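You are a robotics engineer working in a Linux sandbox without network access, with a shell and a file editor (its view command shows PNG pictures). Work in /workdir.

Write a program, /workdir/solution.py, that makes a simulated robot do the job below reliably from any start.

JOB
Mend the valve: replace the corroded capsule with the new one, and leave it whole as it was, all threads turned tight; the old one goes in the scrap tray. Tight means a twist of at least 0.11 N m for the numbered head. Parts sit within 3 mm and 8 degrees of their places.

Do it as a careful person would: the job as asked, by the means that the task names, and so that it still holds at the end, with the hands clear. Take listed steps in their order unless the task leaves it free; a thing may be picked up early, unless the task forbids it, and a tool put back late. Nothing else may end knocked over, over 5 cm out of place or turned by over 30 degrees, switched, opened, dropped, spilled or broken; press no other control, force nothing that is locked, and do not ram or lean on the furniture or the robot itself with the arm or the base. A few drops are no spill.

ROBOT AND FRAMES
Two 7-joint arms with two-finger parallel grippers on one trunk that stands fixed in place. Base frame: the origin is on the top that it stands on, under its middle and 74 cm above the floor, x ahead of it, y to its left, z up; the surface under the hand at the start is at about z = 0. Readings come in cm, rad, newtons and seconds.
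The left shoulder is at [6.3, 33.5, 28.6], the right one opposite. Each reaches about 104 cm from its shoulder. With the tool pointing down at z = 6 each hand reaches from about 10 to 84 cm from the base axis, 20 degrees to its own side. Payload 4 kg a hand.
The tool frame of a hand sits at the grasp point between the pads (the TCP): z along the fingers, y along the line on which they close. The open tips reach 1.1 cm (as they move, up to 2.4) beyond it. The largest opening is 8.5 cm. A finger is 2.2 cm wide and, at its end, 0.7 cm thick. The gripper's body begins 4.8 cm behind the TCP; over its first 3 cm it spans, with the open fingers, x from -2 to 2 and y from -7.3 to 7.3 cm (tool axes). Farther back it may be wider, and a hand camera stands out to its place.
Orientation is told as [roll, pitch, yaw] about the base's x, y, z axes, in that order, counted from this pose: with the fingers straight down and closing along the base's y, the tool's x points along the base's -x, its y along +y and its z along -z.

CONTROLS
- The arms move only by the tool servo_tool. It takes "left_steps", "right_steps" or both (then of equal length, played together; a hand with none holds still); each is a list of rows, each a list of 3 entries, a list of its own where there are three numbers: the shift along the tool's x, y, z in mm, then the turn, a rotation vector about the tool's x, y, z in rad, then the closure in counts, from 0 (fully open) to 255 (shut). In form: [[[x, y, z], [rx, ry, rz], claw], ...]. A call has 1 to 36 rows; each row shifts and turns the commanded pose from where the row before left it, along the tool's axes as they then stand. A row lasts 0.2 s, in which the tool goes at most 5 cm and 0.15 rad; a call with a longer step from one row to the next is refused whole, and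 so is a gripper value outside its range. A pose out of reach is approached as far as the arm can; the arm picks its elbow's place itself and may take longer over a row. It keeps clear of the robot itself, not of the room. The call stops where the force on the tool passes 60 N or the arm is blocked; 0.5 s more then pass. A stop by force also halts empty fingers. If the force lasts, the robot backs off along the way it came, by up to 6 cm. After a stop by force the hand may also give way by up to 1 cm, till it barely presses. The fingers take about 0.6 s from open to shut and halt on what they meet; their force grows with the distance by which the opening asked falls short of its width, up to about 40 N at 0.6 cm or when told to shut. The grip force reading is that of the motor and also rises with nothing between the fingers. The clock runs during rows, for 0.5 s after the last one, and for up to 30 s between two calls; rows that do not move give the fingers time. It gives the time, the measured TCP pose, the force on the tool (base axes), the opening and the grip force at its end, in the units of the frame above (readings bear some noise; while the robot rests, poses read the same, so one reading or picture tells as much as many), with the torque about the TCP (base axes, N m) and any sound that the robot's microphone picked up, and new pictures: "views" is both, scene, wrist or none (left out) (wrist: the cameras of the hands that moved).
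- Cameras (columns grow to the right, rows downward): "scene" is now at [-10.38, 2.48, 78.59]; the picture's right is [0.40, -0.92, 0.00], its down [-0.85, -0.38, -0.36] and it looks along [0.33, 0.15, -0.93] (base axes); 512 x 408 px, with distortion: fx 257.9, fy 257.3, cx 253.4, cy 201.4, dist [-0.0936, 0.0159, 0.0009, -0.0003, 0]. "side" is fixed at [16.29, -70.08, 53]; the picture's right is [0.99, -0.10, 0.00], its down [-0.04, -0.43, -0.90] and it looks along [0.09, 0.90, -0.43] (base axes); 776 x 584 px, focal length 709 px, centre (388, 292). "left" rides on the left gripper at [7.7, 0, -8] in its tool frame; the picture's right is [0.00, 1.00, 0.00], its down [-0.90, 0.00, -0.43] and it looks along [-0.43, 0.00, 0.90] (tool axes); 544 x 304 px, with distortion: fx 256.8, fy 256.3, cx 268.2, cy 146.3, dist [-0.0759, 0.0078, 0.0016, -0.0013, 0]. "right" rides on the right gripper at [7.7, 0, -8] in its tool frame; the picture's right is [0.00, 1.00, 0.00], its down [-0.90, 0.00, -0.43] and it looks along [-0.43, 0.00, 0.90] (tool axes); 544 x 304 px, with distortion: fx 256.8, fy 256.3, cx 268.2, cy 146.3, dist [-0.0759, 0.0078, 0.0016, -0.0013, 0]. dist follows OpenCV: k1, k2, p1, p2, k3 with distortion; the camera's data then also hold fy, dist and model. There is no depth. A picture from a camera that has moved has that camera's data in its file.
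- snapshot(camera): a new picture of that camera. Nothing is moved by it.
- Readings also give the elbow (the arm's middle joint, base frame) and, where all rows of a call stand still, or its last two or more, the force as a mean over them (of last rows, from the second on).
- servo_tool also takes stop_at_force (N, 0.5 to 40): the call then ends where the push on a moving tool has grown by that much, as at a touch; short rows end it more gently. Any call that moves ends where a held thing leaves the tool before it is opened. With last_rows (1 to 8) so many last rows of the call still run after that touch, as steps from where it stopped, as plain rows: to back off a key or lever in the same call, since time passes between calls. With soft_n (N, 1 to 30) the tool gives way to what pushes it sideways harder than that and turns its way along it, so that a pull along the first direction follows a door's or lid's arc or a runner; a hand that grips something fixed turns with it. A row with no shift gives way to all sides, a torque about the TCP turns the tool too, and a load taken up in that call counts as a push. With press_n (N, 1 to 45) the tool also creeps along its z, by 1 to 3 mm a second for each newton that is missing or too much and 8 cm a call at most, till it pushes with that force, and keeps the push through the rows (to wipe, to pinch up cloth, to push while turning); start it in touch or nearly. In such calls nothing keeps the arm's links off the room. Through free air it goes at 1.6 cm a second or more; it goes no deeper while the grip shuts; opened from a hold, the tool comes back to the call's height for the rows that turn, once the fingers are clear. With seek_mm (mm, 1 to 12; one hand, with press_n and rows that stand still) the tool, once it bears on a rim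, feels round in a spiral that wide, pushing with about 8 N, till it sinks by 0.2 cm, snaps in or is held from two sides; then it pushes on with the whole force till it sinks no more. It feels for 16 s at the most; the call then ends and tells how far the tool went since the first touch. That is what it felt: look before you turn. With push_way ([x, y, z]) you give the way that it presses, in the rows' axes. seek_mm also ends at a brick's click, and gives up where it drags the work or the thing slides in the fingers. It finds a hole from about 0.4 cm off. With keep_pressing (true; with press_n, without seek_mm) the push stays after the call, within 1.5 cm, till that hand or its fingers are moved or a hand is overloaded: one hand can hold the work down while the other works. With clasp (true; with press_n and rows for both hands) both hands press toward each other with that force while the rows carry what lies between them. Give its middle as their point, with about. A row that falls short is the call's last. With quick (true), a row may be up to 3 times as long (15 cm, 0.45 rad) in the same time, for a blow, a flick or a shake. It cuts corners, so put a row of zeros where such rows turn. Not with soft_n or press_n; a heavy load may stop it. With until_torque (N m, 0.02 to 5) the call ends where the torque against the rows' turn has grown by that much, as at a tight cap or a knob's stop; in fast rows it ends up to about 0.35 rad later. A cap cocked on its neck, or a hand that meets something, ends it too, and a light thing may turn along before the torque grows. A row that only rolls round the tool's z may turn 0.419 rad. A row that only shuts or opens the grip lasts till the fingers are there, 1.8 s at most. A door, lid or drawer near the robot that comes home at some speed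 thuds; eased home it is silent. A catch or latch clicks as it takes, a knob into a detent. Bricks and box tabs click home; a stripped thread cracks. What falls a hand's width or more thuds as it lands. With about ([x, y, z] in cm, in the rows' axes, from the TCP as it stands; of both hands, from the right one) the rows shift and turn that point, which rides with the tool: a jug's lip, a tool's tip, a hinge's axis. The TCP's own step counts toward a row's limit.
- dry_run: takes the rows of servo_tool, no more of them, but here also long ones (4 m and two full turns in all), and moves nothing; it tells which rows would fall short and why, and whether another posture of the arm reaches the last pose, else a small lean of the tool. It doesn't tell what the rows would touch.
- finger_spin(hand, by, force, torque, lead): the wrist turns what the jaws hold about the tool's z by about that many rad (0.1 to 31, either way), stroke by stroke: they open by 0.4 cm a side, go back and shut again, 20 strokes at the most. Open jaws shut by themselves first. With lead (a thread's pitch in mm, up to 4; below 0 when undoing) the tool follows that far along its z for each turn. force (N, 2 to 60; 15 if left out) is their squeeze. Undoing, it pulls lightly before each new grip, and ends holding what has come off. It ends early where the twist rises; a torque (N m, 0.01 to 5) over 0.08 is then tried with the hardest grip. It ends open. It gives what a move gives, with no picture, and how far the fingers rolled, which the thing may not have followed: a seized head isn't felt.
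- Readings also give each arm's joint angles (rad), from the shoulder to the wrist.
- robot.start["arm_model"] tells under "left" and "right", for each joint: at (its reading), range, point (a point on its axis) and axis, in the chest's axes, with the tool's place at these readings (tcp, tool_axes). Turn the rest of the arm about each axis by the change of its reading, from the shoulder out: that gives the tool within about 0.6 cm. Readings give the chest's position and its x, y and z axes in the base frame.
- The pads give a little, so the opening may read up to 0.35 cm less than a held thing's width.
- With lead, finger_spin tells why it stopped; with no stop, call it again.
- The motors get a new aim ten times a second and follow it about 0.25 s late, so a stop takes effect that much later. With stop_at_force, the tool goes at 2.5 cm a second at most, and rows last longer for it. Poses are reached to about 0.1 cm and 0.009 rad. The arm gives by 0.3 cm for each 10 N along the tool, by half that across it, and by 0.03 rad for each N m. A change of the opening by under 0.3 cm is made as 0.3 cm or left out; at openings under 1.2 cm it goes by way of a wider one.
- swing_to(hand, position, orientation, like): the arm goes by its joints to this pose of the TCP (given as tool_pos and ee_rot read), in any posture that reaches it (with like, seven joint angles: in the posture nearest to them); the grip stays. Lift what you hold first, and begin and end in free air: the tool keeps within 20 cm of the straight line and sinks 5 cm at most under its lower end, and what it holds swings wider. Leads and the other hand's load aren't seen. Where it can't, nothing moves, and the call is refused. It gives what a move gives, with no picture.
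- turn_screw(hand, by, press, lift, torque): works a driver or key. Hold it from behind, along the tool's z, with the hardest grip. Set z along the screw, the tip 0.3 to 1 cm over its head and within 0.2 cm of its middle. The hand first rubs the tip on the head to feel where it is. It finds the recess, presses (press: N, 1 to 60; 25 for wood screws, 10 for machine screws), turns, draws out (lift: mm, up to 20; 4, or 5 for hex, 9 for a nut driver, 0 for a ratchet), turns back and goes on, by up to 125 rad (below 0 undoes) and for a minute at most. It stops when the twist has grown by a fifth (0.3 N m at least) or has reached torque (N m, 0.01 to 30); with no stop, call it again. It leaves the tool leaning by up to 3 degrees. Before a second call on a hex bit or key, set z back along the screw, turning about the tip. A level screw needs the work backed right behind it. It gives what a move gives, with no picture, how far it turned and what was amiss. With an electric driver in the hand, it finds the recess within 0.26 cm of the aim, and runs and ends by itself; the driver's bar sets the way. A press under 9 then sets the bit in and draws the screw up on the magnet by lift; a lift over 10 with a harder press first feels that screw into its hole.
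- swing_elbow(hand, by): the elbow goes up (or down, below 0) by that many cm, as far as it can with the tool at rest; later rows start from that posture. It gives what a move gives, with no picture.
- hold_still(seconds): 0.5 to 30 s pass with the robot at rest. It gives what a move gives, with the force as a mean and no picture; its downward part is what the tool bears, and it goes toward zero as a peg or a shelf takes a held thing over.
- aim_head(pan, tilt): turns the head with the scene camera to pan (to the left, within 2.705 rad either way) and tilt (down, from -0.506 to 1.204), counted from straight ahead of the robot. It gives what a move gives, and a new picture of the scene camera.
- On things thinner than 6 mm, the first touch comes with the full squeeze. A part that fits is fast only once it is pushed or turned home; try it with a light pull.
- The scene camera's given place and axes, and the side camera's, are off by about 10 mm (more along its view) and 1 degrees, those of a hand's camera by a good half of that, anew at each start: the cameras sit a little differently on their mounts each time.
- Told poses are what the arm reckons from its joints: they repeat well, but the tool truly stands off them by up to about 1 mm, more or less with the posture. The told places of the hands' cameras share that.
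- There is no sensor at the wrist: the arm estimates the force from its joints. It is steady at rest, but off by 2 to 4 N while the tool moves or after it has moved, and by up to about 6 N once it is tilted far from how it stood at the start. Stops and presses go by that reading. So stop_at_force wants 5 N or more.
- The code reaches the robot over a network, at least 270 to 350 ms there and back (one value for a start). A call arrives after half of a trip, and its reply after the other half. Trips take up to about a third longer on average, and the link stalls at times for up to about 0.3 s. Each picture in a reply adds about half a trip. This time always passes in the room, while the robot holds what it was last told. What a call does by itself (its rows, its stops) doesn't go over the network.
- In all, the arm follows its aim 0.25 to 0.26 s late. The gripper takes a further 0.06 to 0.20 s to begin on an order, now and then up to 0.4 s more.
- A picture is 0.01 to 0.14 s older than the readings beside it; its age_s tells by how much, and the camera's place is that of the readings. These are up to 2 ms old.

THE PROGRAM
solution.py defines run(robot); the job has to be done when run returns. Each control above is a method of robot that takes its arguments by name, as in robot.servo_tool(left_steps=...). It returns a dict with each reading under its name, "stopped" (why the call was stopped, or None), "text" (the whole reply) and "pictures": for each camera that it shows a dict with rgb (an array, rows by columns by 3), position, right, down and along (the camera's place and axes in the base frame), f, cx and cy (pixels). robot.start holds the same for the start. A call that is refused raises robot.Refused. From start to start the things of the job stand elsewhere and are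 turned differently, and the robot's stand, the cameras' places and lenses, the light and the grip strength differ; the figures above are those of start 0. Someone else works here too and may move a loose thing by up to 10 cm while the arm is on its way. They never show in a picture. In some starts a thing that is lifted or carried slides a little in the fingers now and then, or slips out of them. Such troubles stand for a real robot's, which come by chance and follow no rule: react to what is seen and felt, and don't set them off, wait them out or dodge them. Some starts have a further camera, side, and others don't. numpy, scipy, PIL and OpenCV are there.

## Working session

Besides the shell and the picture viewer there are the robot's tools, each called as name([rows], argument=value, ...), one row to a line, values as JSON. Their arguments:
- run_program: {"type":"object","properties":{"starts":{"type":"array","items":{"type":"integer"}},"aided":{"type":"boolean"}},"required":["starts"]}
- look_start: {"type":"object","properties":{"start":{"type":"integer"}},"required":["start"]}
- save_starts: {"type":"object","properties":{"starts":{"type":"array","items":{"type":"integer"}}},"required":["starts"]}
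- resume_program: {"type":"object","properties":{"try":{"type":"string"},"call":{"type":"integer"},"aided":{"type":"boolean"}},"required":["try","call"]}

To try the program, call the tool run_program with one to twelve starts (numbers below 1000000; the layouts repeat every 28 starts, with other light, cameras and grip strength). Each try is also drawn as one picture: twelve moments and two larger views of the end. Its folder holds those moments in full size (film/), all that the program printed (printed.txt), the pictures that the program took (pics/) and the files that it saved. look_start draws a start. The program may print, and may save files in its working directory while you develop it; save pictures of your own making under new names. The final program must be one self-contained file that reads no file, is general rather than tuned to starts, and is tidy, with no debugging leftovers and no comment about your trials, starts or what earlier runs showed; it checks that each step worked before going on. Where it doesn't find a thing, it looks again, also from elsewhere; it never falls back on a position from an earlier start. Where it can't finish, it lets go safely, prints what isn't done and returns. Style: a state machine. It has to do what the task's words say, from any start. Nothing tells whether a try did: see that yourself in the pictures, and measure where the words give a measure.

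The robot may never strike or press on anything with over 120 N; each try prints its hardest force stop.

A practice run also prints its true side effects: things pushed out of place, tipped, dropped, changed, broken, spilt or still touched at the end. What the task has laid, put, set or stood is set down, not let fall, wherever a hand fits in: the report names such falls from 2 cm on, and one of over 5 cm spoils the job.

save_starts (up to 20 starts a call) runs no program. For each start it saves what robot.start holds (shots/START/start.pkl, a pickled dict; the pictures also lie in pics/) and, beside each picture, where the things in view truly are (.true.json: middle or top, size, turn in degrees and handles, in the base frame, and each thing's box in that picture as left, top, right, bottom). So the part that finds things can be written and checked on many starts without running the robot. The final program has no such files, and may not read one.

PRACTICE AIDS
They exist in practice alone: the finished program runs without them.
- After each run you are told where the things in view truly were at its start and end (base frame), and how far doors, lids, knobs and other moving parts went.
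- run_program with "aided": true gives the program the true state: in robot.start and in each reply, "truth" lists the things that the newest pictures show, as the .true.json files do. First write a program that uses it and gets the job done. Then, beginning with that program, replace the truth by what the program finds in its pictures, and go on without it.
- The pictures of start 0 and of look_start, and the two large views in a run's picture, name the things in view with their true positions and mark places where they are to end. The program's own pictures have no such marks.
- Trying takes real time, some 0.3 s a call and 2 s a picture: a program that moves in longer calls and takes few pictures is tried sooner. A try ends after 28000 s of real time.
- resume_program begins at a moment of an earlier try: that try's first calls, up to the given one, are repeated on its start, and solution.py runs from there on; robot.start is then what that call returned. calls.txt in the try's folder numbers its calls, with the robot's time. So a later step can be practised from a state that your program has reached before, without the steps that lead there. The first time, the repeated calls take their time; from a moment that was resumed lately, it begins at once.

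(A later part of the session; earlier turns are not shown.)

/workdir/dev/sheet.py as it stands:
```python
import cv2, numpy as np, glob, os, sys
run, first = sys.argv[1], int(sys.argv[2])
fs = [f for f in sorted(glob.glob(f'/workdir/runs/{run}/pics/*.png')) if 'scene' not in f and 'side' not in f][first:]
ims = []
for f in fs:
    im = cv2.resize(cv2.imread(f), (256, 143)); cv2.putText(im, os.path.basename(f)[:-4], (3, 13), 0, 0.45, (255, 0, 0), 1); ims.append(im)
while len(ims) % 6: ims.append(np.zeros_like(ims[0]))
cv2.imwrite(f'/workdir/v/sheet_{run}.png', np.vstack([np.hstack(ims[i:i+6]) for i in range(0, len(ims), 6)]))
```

View /workdir/v/sheet_044_start422.png

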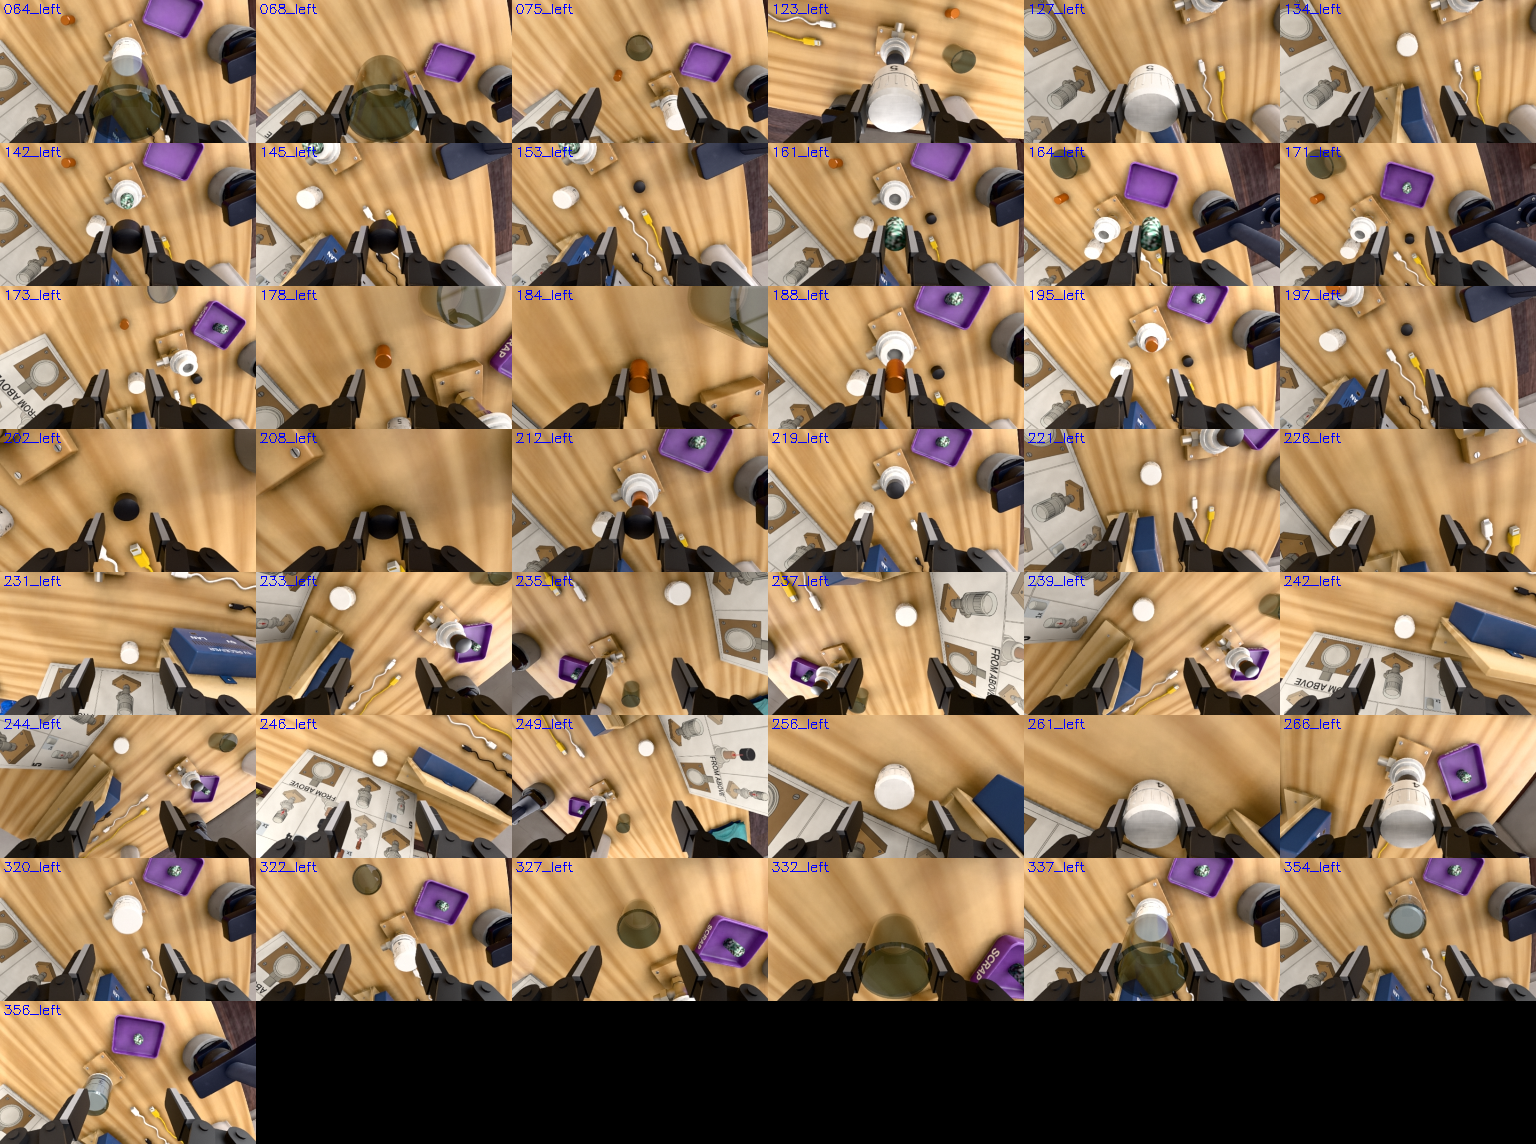

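View /workdir/v/sheet_044_start423.png

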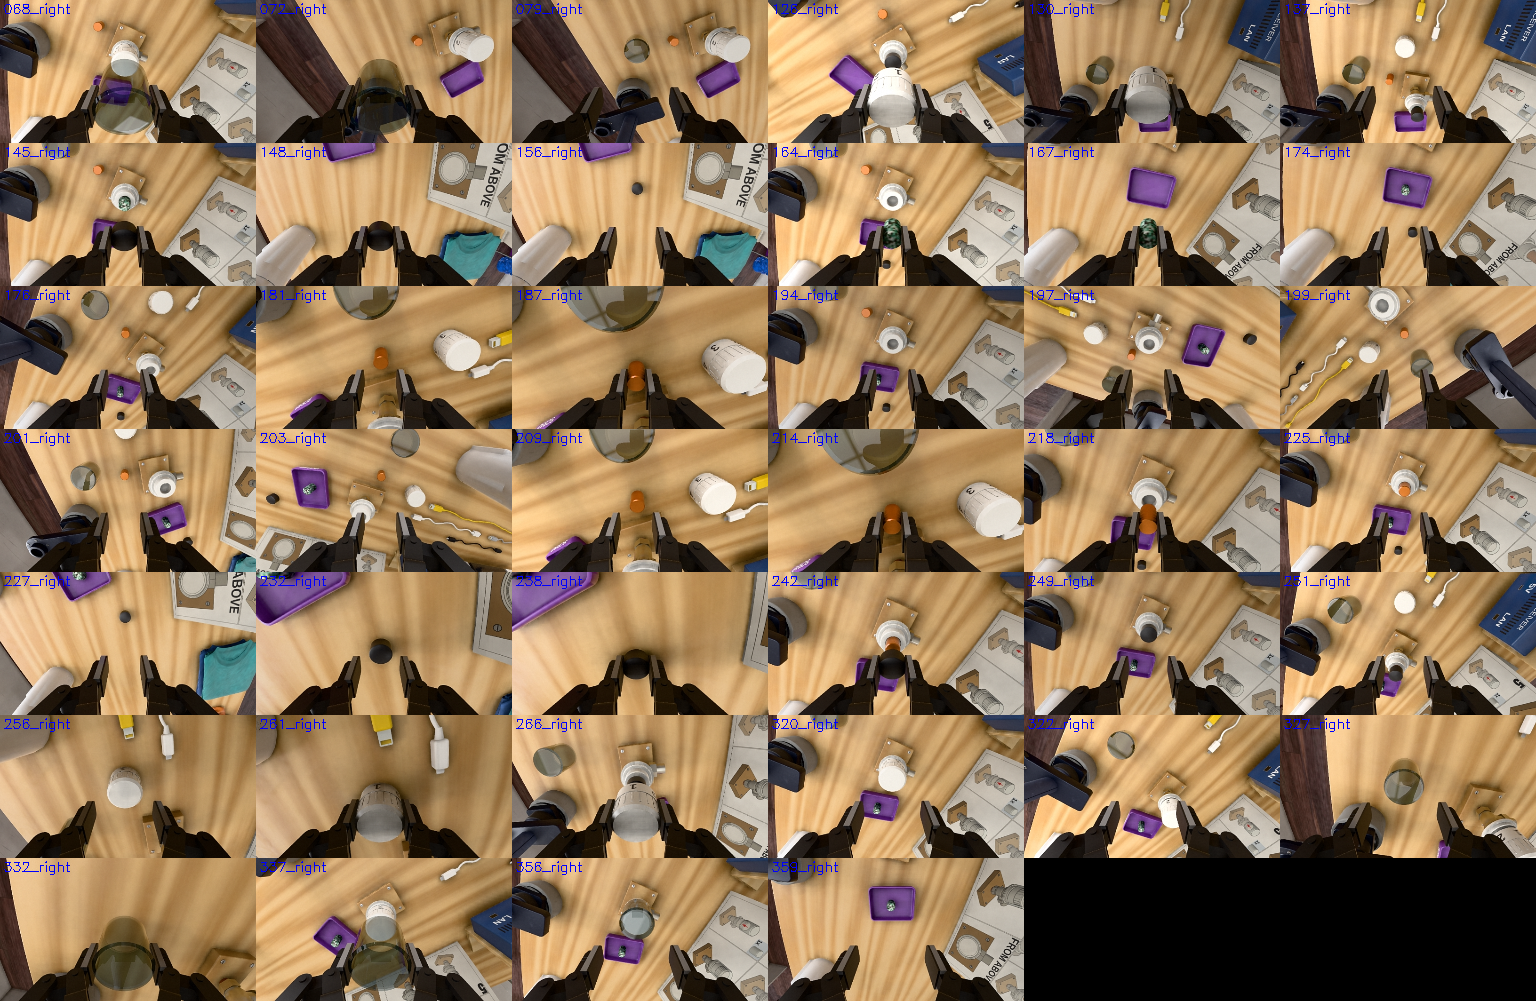

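View /workdir/v/sheet_042_start438.png

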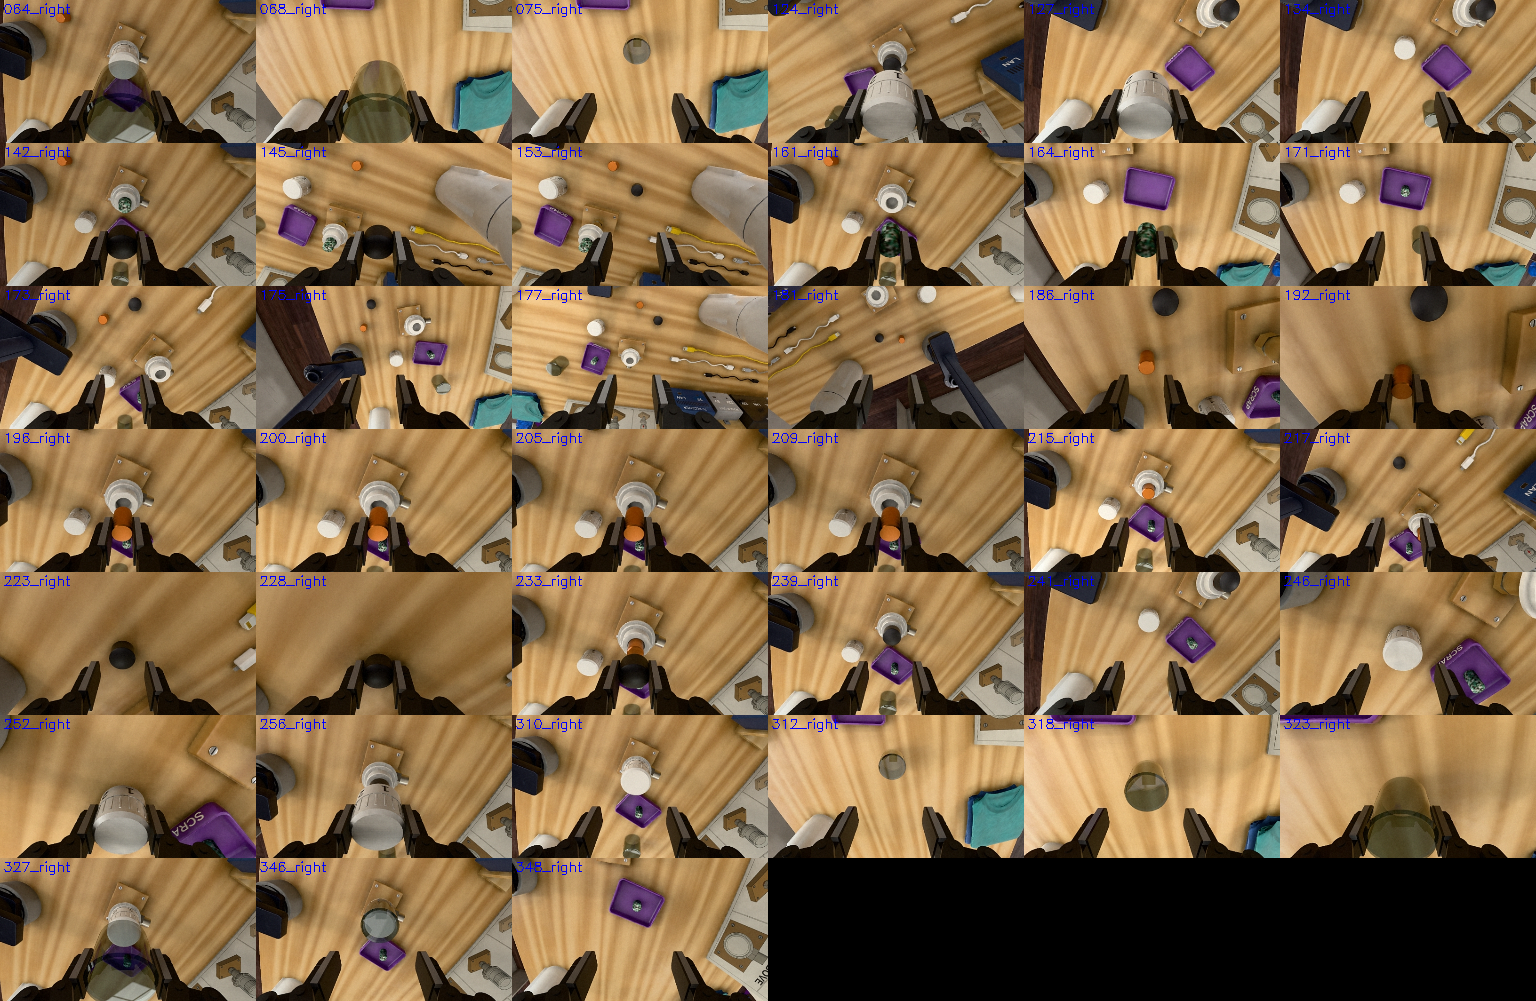

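View /workdir/v/sheet_044_start420.png

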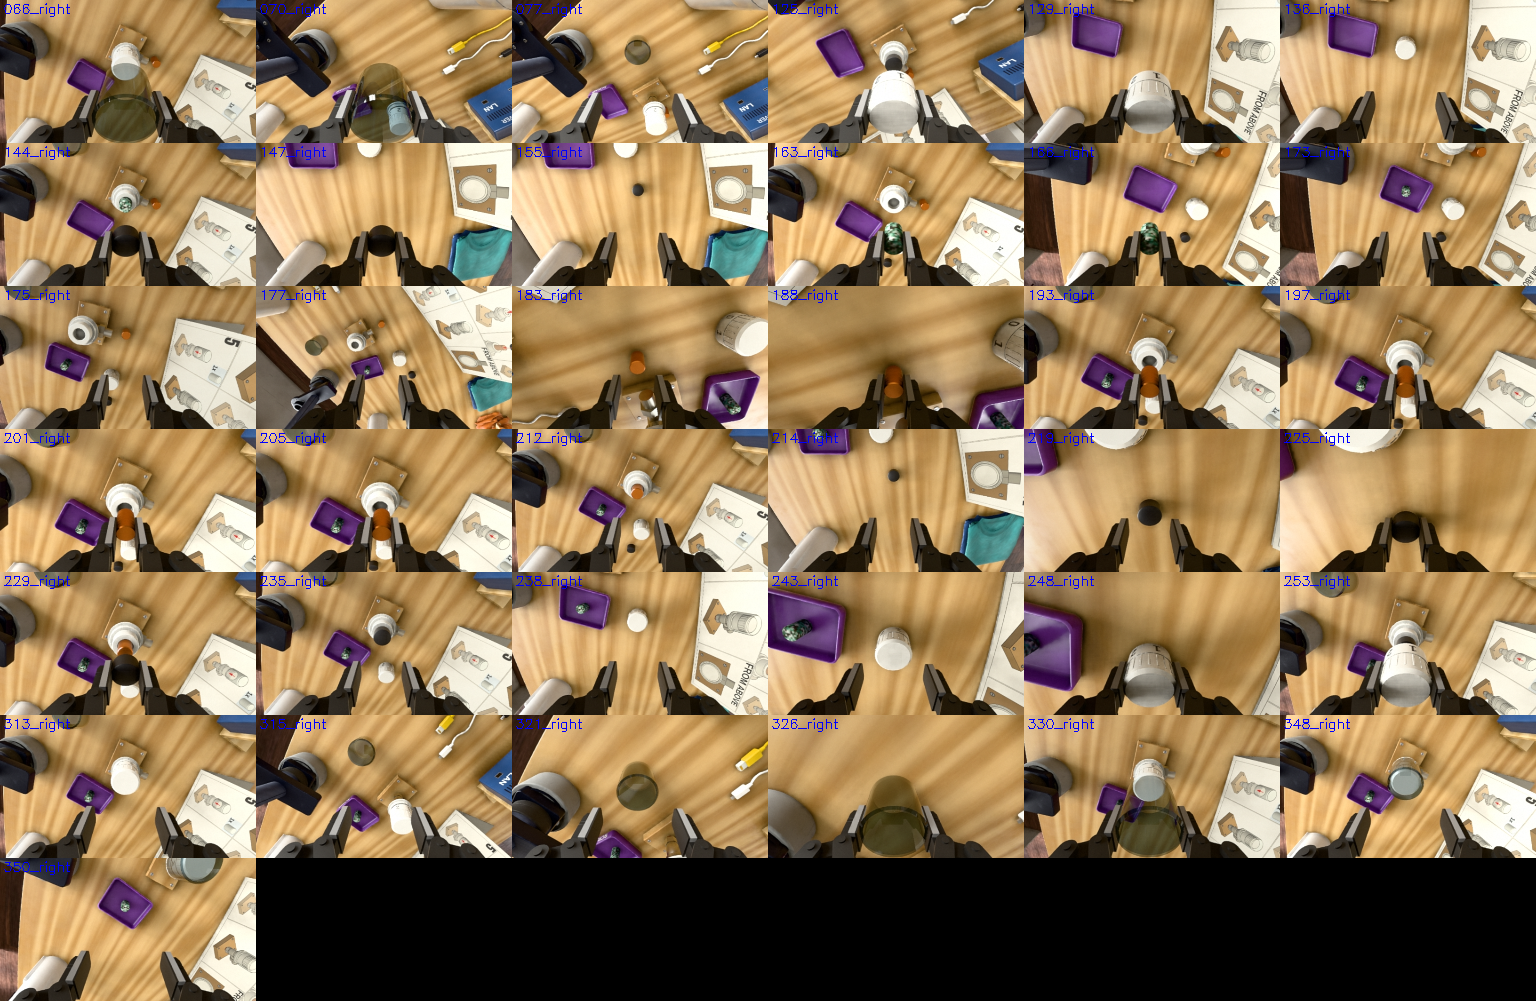

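```bash
cd /workdir && sed -n 1,52p solution.py; sed -n 880,1030p solution.py; sed -n 1294,1452p solution.py
```

```text
"""Replace the corroded capsule of the valve. Lengths are in cm and angles in rad, in the base frame."""
import copy
from collections import Counter
from contextlib import suppress
from dataclasses import dataclass
from enum import Enum, auto
from itertools import product

import cv2
import numpy as np
from scipy import ndimage
from scipy.optimize import least_squares
from scipy.spatial.transform import Rotation

AHEAD, LEFT, UP = np.eye(3)


@dataclass(frozen=True)
class Part:
    name: str
    radius: float
    height: float
    bevel: float    # chamfer round the top
    seat: float     # height of its foot when it is fitted to the valve
    rest: float     # height of its foot when it is only set on
    entry: float    # height below which its foot can meet the valve
    depth: float    # how far the finger tips go past its middle when it stands upright
    tint: str


GUARD = Part("tamper guard", 2.8, 6.0, 0.2, 7.8, 8.1, 13.0, 0.4, "smoke")
HEAD = Part("numbered head", 2.35, 4.2, 0.25, 8.8, 9.7, 12.4, 0.9, "white")
CUP = Part("pressure cup", 1.4, 1.7, 0.05, 10.7, 10.7, 12.0, 0.65, "black")
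OLD = Part("corroded capsule", 1.0, 3.2, 0.05, 8.8, 8.8, 10.2, -0.1, "green")
NEW = Part("new capsule", 1.0, 3.2, 0.05, 8.8, 8.8, 10.2, -0.1, "copper")
THREAD_LEAD = 0.3 / (2 * np.pi)
TRAY_SIDES, TRAY_RIM, TRAY_FLOOR = np.array([8.5, 11.0]), 2.2, 0.4


@dataclass
class Pose:
    """Middle of a part, and its axis from foot to top."""
    centre: np.ndarray
    axis: np.ndarray

    @property
    def lying(self):
        return bool(abs(self.axis[2]) < 0.5)


# ---------------------------------------------------------------- geometry



class Job:
    def __init__(self, robot):
        self.robot = robot
        self.arm, self.spare = (Arm(robot, side) for side in SHOULDERS)
        self.bench = Bench()
        self.fitted = [OLD, CUP, HEAD, GUARD]
        self.part = None            # the part being dealt with
        self.held = None            # its pose in the tool's axes while it is in the fingers
        self.gauge = 0.0            # its width between the pads
        self.turned = Counter()     # how far each part has been turned since the start
        self.last_held = None       # the part gripped last, until it has been seen loose or felt for on the valve
        self.replans = 0            # how often a part has shown elsewhere from close by
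        self.binned = False         # whether the old capsule has been set down in the tray

    def run(self):
        state, visits = State.SURVEY, Counter()
        try:
            while state is not State.DONE:
                visits[state, self.part] += 1
                if visits[state, self.part] > MOST_VISITS:
                    raise Stuck(f"step {state.name} keeps failing")
                try:
                    state = getattr(self, state.name.lower())()
                except Slipped:
                    state = State.RECOVER
            print("The valve is mended, and the corroded capsule is in the scrap tray.")
        except (Stuck, self.robot.Refused) as reason:
            print(f"Stopped: {reason}. Not done: {'; '.join(self.undone())}.")
        self.stand_down()

    def scrapped(self):
        """Whether the old capsule is in the tray: set down there, or fallen where the fingers cannot get at it."""
        final = self.binned or self.arm.setbacks[OLD] + self.spare.setbacks[OLD] > 5
        return final and OLD in self.bench.loose and self.bench.in_tray(self.bench.loose[OLD].centre)

    def due(self):
        """The part whose turn it is."""
        if OLD in self.fitted:
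            return self.fitted[-1]
        if not self.scrapped():
            return OLD
        return next((part for part in MENDED if part not in self.fitted), None)

    def undone(self):
        steps = [] if self.scrapped() else ["put the corroded capsule in the scrap tray"]
        steps += [f"fit the {part.name}" for part in MENDED if OLD in self.fitted or part not in self.fitted]
        return steps or ["the last inspection"]

    def stand_down(self):
        """Set down whatever is still held, and take the hand away."""
        with suppress(Stuck, Slipped, self.robot.Refused):
            if self.held and self.part not in self.fitted:
                self.arm.rise()
                self.park()
        with suppress(Slipped, self.robot.Refused):
            if self.held:
                self.let_go()
            self.arm.retire()

    # ---- handling

    def use(self, arm):
        if arm is not self.arm:
            self.arm.retire()
            self.arm, self.spare = arm, self.arm

    def arms_for(self, *spots):
        """Both arms, first the one that works at these spots with less strain."""
        def strain(arm):
            reaches = [np.linalg.norm((spot - arm.shoulder)[:2]) for spot in spots]
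            overreach = max(28 - min(reaches), max(reaches) - 64, 0)
            return overreach + 3 * (arm is self.spare) + 3 * arm.setbacks[self.part]

        return sorted((self.arm, self.spare), key=strain)

    def look_down(self, spot, height, wrist):
        """A view from about over the spot, as near as the hand comes with ease."""
        arm = self.arm
        place = np.array([np.clip(spot[0], 14, 42), arm.sign * min(arm.sign * spot[1], 20), height])
        for other, gap in ((self.spare, 21), (arm, 29)):
            place += level(other.bearing(place)) * max(gap - np.linalg.norm((place - other.shoulder)[:2]), 0)
        arm.travel(place, arm.facing(place, wrist))
        return arm.look()

    def look_round(self, spot):
        """Where the room over a spot seems tight, see from all sides how much there really is."""
        column = spot * [1, 1, 0] + np.outer([5, 11], UP)
        for wrist in np.array([0, 1.9, -1.9]) * self.arm.sign:
            if np.any(self.bench.space.room(column, []) < [4, 8]):
                self.bench.update(self.look_down(spot, HIGH_Z, wrist), self.part)

    def at_valve(self, foot, wrist):
        """The hand's pose for a grip on the part with its foot this high on the valve."""
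        rotation = self.arm.facing(self.arm.valve, wrist)
        return grasp_point(self.part, standing(self.part, self.arm.valve, foot), rotation, self.part.depth), rotation

    def carrying_to(self, centre, rotation):
        return centre - rotation @ self.held.centre, rotation

    def held_pose(self):
        return Pose(self.arm.position + self.arm.rotation @ self.held.centre, self.arm.rotation @ self.held.axis)

    def hold(self, pose):
        self.held = Pose((pose.centre - self.arm.position) @ self.arm.rotation, pose.axis @ self.arm.rotation)

    def check_grip(self):
        if not -min(0.15 * self.gauge, 0.45) < self.arm.width - self.gauge < 0.3:
            raise Slipped()

    def grip(self, pose, squeeze=0.75):
        self.arm.set_fingers(self.gauge - squeeze)
        self.check_grip()
        self.hold(pose)
        self.held.centre[1] = 0
        self.last_held = self.part
        self.turned[self.part] -= yaw_of(self.arm.rotation)

    def open_for(self, gauge, play=1.5):
        self.gauge = gauge
        self.arm.set_fingers(gauge + play)

    def release(self):
        if self.held:
            self.turned[self.part] += yaw_of(self.arm.rotation)
        self.held = None
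        self.open_for(self.gauge)

    def let_go(self):
        """Open the fingers, but only once what is still between them bears on something."""
        if self.arm.width > self.arm.opening + 0.25:
            with suppress(Slipped):
                self.arm.feel(self.arm.goal * [1, 1, 0], step=0.3)
        self.release()

    def measure_held(self, way=-UP, shifts=np.arange(-0.8, 1.7, 0.4)):
        """See how far the part has slid along one way in the fingers. Returns the view."""
        self.check_grip()
        view, pose = self.arm.look(), self.held_pose()
        guesses = [Pose(pose.centre + shift * way, pose.axis) for shift in shifts]
        edge, pose = highest(fit_pose([view], self.part, guess, [0.3 * way]) for guess in guesses)
        if edge > 0.35:
            self.hold(pose)
        return view

    def best_grasp(self, options, least_room):
        """The best of these grasps that has room and is in reach."""
        arm = self.arm
        arm.untwist()
        positions, rotations, costs = (np.array([getattr(grasp, name) for grasp in options])
        raise Stuck(f"the {self.part.name} is out of reach")

    def pick(self):
        part, bench = self.part, self.bench
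        planned = bench.loose[part]
        self.look_round(planned.centre)
        grasp = self.plan_grasp(planned)
        arm, rotation = self.arm, grasp.rotation
        approach = (2 * planned.centre[2] + 1) * rotation[:, 2]
        self.open_for(grasp.gauge)
        hover = grasp.position - approach
        if not (arm.travel(above(hover), rotation) and arm.feel(hover, step=0.5)):
            return self.back_off(bench.bumps, (above(grasp.position), rotation))
        view = arm.look()
        if not bench.follow(view, part) and bench.gone(view, part):
            return self.back_off(bench.misses, planned.centre)
        pose = bench.loose[part]
        if np.linalg.norm(pose.centre - planned.centre) > 0.8 or pose.axis @ planned.axis < 0.97:
            self.replans += 1
            if self.replans % 3:    # a part that leans on something never shows twice alike, and is tried all the same
                arm.rise()
                return State.FIND
        position = grasp.position + pose.centre - planned.centre
        self.open_for(grasp.gauge, grasp.play)
        arm.move(position - approach)
        if not arm.feel(position, step=0.3):
            if np.linalg.norm(position - arm.position) > 0.5:
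                return self.back_off(bench.bumps, (np.r_[position[:2], arm.position[2]], rotation))
            arm.move(arm.backwards(0.1))
        self.grip(pose)
        sideways = unit(rotation[:, 0] * [1, 1, 0])
        self.measure_held(sideways, (-0.4, 0, 0.4))
        if abs((self.held_pose().centre - pose.centre) @ sideways) > 0.6:
            return State.RECOVER
        if not (arm.feel(arm.backwards(3), force=SNAG) and arm.feel(above(arm.goal), force=SNAG, step=0.5)):
            bench.misses.append(pose.centre)
            bench.bumps.append((above(position), rotation))
            return State.RECOVER
        self.check_grip()
        if part is OLD:
            return State.SCRAP
        return State.FIT if part is self.due() and self.held.axis[2] < -0.995 else State.PARK

    def park(self):
        return self.confirm_loose() if self.set_down(self.bench.parking(self.arm, self.part)) else State.PARK

    def scrap(self):
        self.binned = self.set_down([(0, self.bench.tray.centre)])
        if self.binned:
            return self.confirm_loose()
        self.look_round(self.bench.tray.centre)
        return State.SCRAP if self.arm.setbacks[OLD] < 3 else State.PARK

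    def fit(self):
        arm, part = self.arm, self.part
        wrist = arm.ease
        if part in (HEAD, GUARD):
            as_it_was = wrapped(-self.turned[part] - arm.bearing(arm.valve) - np.pi)
            wrist = np.clip(as_it_was, -0.8 if part is HEAD else -2.0, 2.0)
        rotation = arm.facing(arm.valve, wrist)

        def offered(foot, shift=np.zeros(3)):
            return self.carrying_to(standing(part, arm.valve + rotation @ shift, foot).centre, rotation)

        arm.travel(*offered(part.entry + 2.2))
        for shift in OFFERS:
            self.measure_held()
            arm.move(*offered(part.entry + 0.4, shift), step=0.8)
            arm.heard = ""
            arm.feel(*offered(part.rest - 0.8, shift))
            self.check_grip()
            foot = self.held_pose().centre[2] - part.height / 2
            if foot < part.rest + 0.5 and (part is not HEAD or self.thread_takes(wrist)):
                self.bench.loose.pop(part, None)
                self.release()
                return {HEAD: State.SCREW, GUARD: State.SNAP}.get(part) or self.confirm_fitted()
            arm.move(*offered(part.entry + 1.2, shift), step=0.8)
        if part in self.bench.upset:
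            self.held.axis = -self.held.axis    # it does not go on, so it is the wrong way up
            self.bench.upset[part] = 1.0
        arm.rise()
        return State.PARK

    def thread_takes(self, wrist):
        """Start the head with a short turn, and try it with a light pull."""
        arm = self.arm
        arm.move(arm.goal - THREAD_LEAD * UP, arm.facing(arm.valve, wrist - 1.0), until_torque=0.3)
        return not self.lifts_freely()

    def confirm_fitted(self):
        """See that the part is in its place, or else feel that it is."""
        self.arm.rise()
        if not self.shows_on_valve(self.part):
            if not self.grip_on_valve():
                return State.RECOVER
            self.release()
            self.arm.rise()
        self.fitted.append(self.part)
        return State.CHOOSE

    def screw(self):
        """Turn the head until it is felt tight twice running. A light grip slips before the twist can do harm."""
        arm, foot, effort, twists = self.arm, HEAD.rest - THREAD_LEAD, 0, [0.0]
        for _ in range(16):
            self.regrip_head(foot, STROKE, min(0.4 + 0.1 * effort, 0.75))
            foot = self.stroke(foot, -STROKE, until_torque=0.3)
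            if arm.reply["stopped"] or foot <= HEAD.seat:
                self.stroke(foot, arm.wrist - min(0.22 + 0.03 * effort, 0.4), lead=0)
                effort += 1
            arm.rest()
            loaded = arm.moment[2]
            self.release()
            twists.append(loaded - arm.moment[2])
            if min(twists[-2:]) > TIGHT:
                return self.confirm_fitted() if foot < HEAD.seat + 0.2 else State.RECOVER
        return State.RECOVER

    def snap(self):
        """Press on the guard's top until its catch is heard."""
        arm = self.arm
        top = arm.valve + UP * (GUARD.seat + GUARD.height + tip_length(0))
        arm.move(top + 1.5 * UP)
        arm.set_fingers(0)
        arm.feel(top - 0.5 * UP)
        for _ in range(12):
            if "snap" in arm.heard or arm.force[2] > 48:
                break
            arm.move(arm.goal - 0.2 * UP, step=0.1)
        arm.move(top + 1.5 * UP, step=0.5)
        if "snap" not in arm.heard:
            return State.RECOVER
        self.release()
        return self.confirm_fitted()

    def recover(self):
        """Let go, and see whether the part is on the valve or must be looked for."""
        arm, part = self.arm, self.part
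        arm.rest(1)
        self.let_go()
        arm.rise()
        arm.rest(1)
        self.fitted = [other for other in self.fitted if other is not part]
        self.bench.upset[part] = 0.1
        self.bench.loose[part] = standing(part, arm.goal)
        if self.shows_on_valve(part):
            del self.bench.loose[part]
            self.fitted += [part] if part is OLD or OLD in self.fitted else []
            return State.TAKE
        return State.FIND

    def inspect(self):
        self.part = OLD
        view = self.look_down(self.bench.tray.centre, TRAVEL_Z, self.arm.ease)
        self.bench.update(view, OLD)
        return State.DONE if self.bench.follow(view, OLD) and self.scrapped() else State.SEARCH


def run(robot):
    Job(robot).run()
```

```bash
cd /workdir && sed -n 300,373p runs/043_start441/calls.txt | tr '\n' ';'; echo; ls dev; cat dev/mk.sh
```

```text
300 802.6 s servo_tool;301 804.7 s servo_tool;302 805.0 s snapshot;303 808.7 s servo_tool;304 815.4 s servo_tool;305 817.9 s servo_tool;306 818.3 s snapshot;307 820.0 s servo_tool;308 822.2 s servo_tool;309 823.8 s servo_tool;310 824.1 s snapshot;311 825.7 s servo_tool;312 827.7 s servo_tool;313 829.0 s servo_tool;314 829.4 s snapshot;315 830.8 s servo_tool;316 833.7 s servo_tool;317 835.4 s servo_tool;318 835.9 s snapshot;319 837.7 s servo_tool;320 839.6 s servo_tool;321 841.2 s servo_tool;322 841.5 s snapshot;323 843.1 s servo_tool;324 845.1 s servo_tool;325 846.4 s servo_tool;326 846.8 s snapshot;327 848.1 s servo_tool;328 850.3 s servo_tool;329 851.8 s servo_tool;330 852.2 s snapshot;331 853.5 s servo_tool;332 856.3 s servo_tool;333 858.2 s servo_tool;334 858.5 s snapshot;335 860.3 s servo_tool;336 862.3 s servo_tool;337 863.6 s servo_tool;338 864.0 s snapshot;339 865.6 s servo_tool;340 867.9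 s servo_tool;341 869.3 s servo_tool;342 869.8 s snapshot;343 871.1 s servo_tool;344 876.4 s servo_tool;345 878.6 s servo_tool;346 879.0 s snapshot;347 880.8 s servo_tool;348 882.7 s servo_tool;349 884.1 s servo_tool;350 884.5 s snapshot;351 885.9 s servo_tool;352 888.9 s servo_tool;353 890.7 s servo_tool;354 891.1 s snapshot;355 892.9 s servo_tool;356 899.0 s servo_tool;357 900.3 s servo_tool;358 901.7 s servo_tool;359 903.4 s servo_tool;360 906.0 s servo_tool;361 907.3 s servo_tool;362 908.6 s servo_tool;363 910.0 s servo_tool;364 911.3 s servo_tool;365 912.6 s servo_tool;366 914.5 s servo_tool;367 916.2 s servo_tool;368 917.5 s servo_tool;369 919.2 s servo_tool;370 919.6 s snapshot;371 922.4 s servo_tool;372 922.8 s snapshot;373 931.0 s servo_tool;
a1.py
brief.py
col.pkl
crop.py
crop2.py
cu027.pkl
cu02[.pkl
data.py
drop.py
dropfar.py
ds.py
e1.py
e10.py
e2.py
e3.py
e4.py
e5.py
e6.py
e7.py
e8.py
e9.py
e_tol.py
ed.py
ends.pkl
ev.py
far.py
final_037.py
groups.pkl
gs.py
hol.pkl
hook.py
intray.py
lg.py
lib0.py
lib1.py
mk.sh
mkcu.py
mkend.py
mkfe.py
mkpix.py
mkset.py
mont.py
mounts.json
mounts_true.json
old
p1_vision.py
p2_arm.py
p3_space.py
p4_job.py
pix.pkl
plot.py
replay.py
sheet.py
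spy.py
sum.py
t_314.py
t_cal.py
t_cal2.py
t_col.py
t_det.py
t_end.py
t_end2.py
t_end3.py
t_end4.py
t_end5.py
t_end6.py
t_end7.py
t_fing.py
t_gr.py
t_hand.py
t_hol.py
t_hol2.py
t_hol3.py
t_map.py
t_map2.py
t_multi.py
t_old.py
t_old2.py
t_on.py
t_plan.py
t_plan2.py
t_res.py
t_scene.py
t_tint.py
t_tray.py
t_tray2.py
t_true.py
t_wood.py
v0.py
#!/bin/sh
cd /workdir
cat dev/p1_vision.py dev/p2_arm.py dev/p3_space.py dev/p4_job.py > final.py
if [ "$1" = final ]; then cp final.py solution.py; else cat final.py dev/spy.py dev/hook.py $1 > solution.py; fi
python -c "import ast,sys; ast.parse(open('solution.py').read()); print(len(open('final.py').readlines()), 'lines')"
```

```bash
cd /workdir && grep -n "OFFERS\|MOST_VISITS" solution.py | head; python - <<'E'
import cv2, numpy as np
fs=['runs/043_start441/pics/%s_left.png'%n for n in ('071','348','352','402')]+['runs/044_start424/pics/%s_left.png'%n for n in ('496','516')]
ims=[cv2.imread(f) for f in fs]
for f,im in zip(fs,ims): cv2.putText(im,f[9:17]+' '+f[-12:-4],(5,18),0,0.6,(255,0,0),2)
cv2.imwrite('v/guard_offers.png',np.vstack([np.hstack(ims[i:i+2]) for i in (0,2,4)]))
E
for r in 042_start436 043_start439 043_start442 044_start421 044_start426 044_start428 044_start429; do python dev/sheet.py $r 18; done
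python - <<'E'
import cv2, numpy as np
def L(r): 
    im=cv2.imread(f'/workdir/v/sheet_{r}.png'); im=cv2.resize(im,None,fx=0.65,fy=0.65,interpolation=cv2.INTER_AREA)
    out=np.zeros((700,im.shape[1],3),np.uint8); out[30:30+im.shape[0]]=im[:670]; cv2.putText(out,r,(5,22),0,0.8,(255,255,255),2); return out
a=[L(r) for r in '042_start436 043_start439 043_start442 044_start421'.split()]
b=[L(r) for r in '044_start426 044_start428 044_start429'.split()]; b.append(np.zeros_like(b[0]))
for n,x in (('rest_a',a),('rest_b',b)): cv2.imwrite(f'/workdir/v/{n}.png',np.vstack([np.hstack(x[:2]),np.hstack(x[2:])]))
E
```

```text
783:MOST_VISITS = 20
785:OFFERS = np.vstack([np.zeros(3), 0.16 * level(np.pi / 3 * np.array([0, 2, 4, 1, 3, 5])),
901:                if visits[state, self.part] > MOST_VISITS:
1359:        for shift in OFFERS:
```

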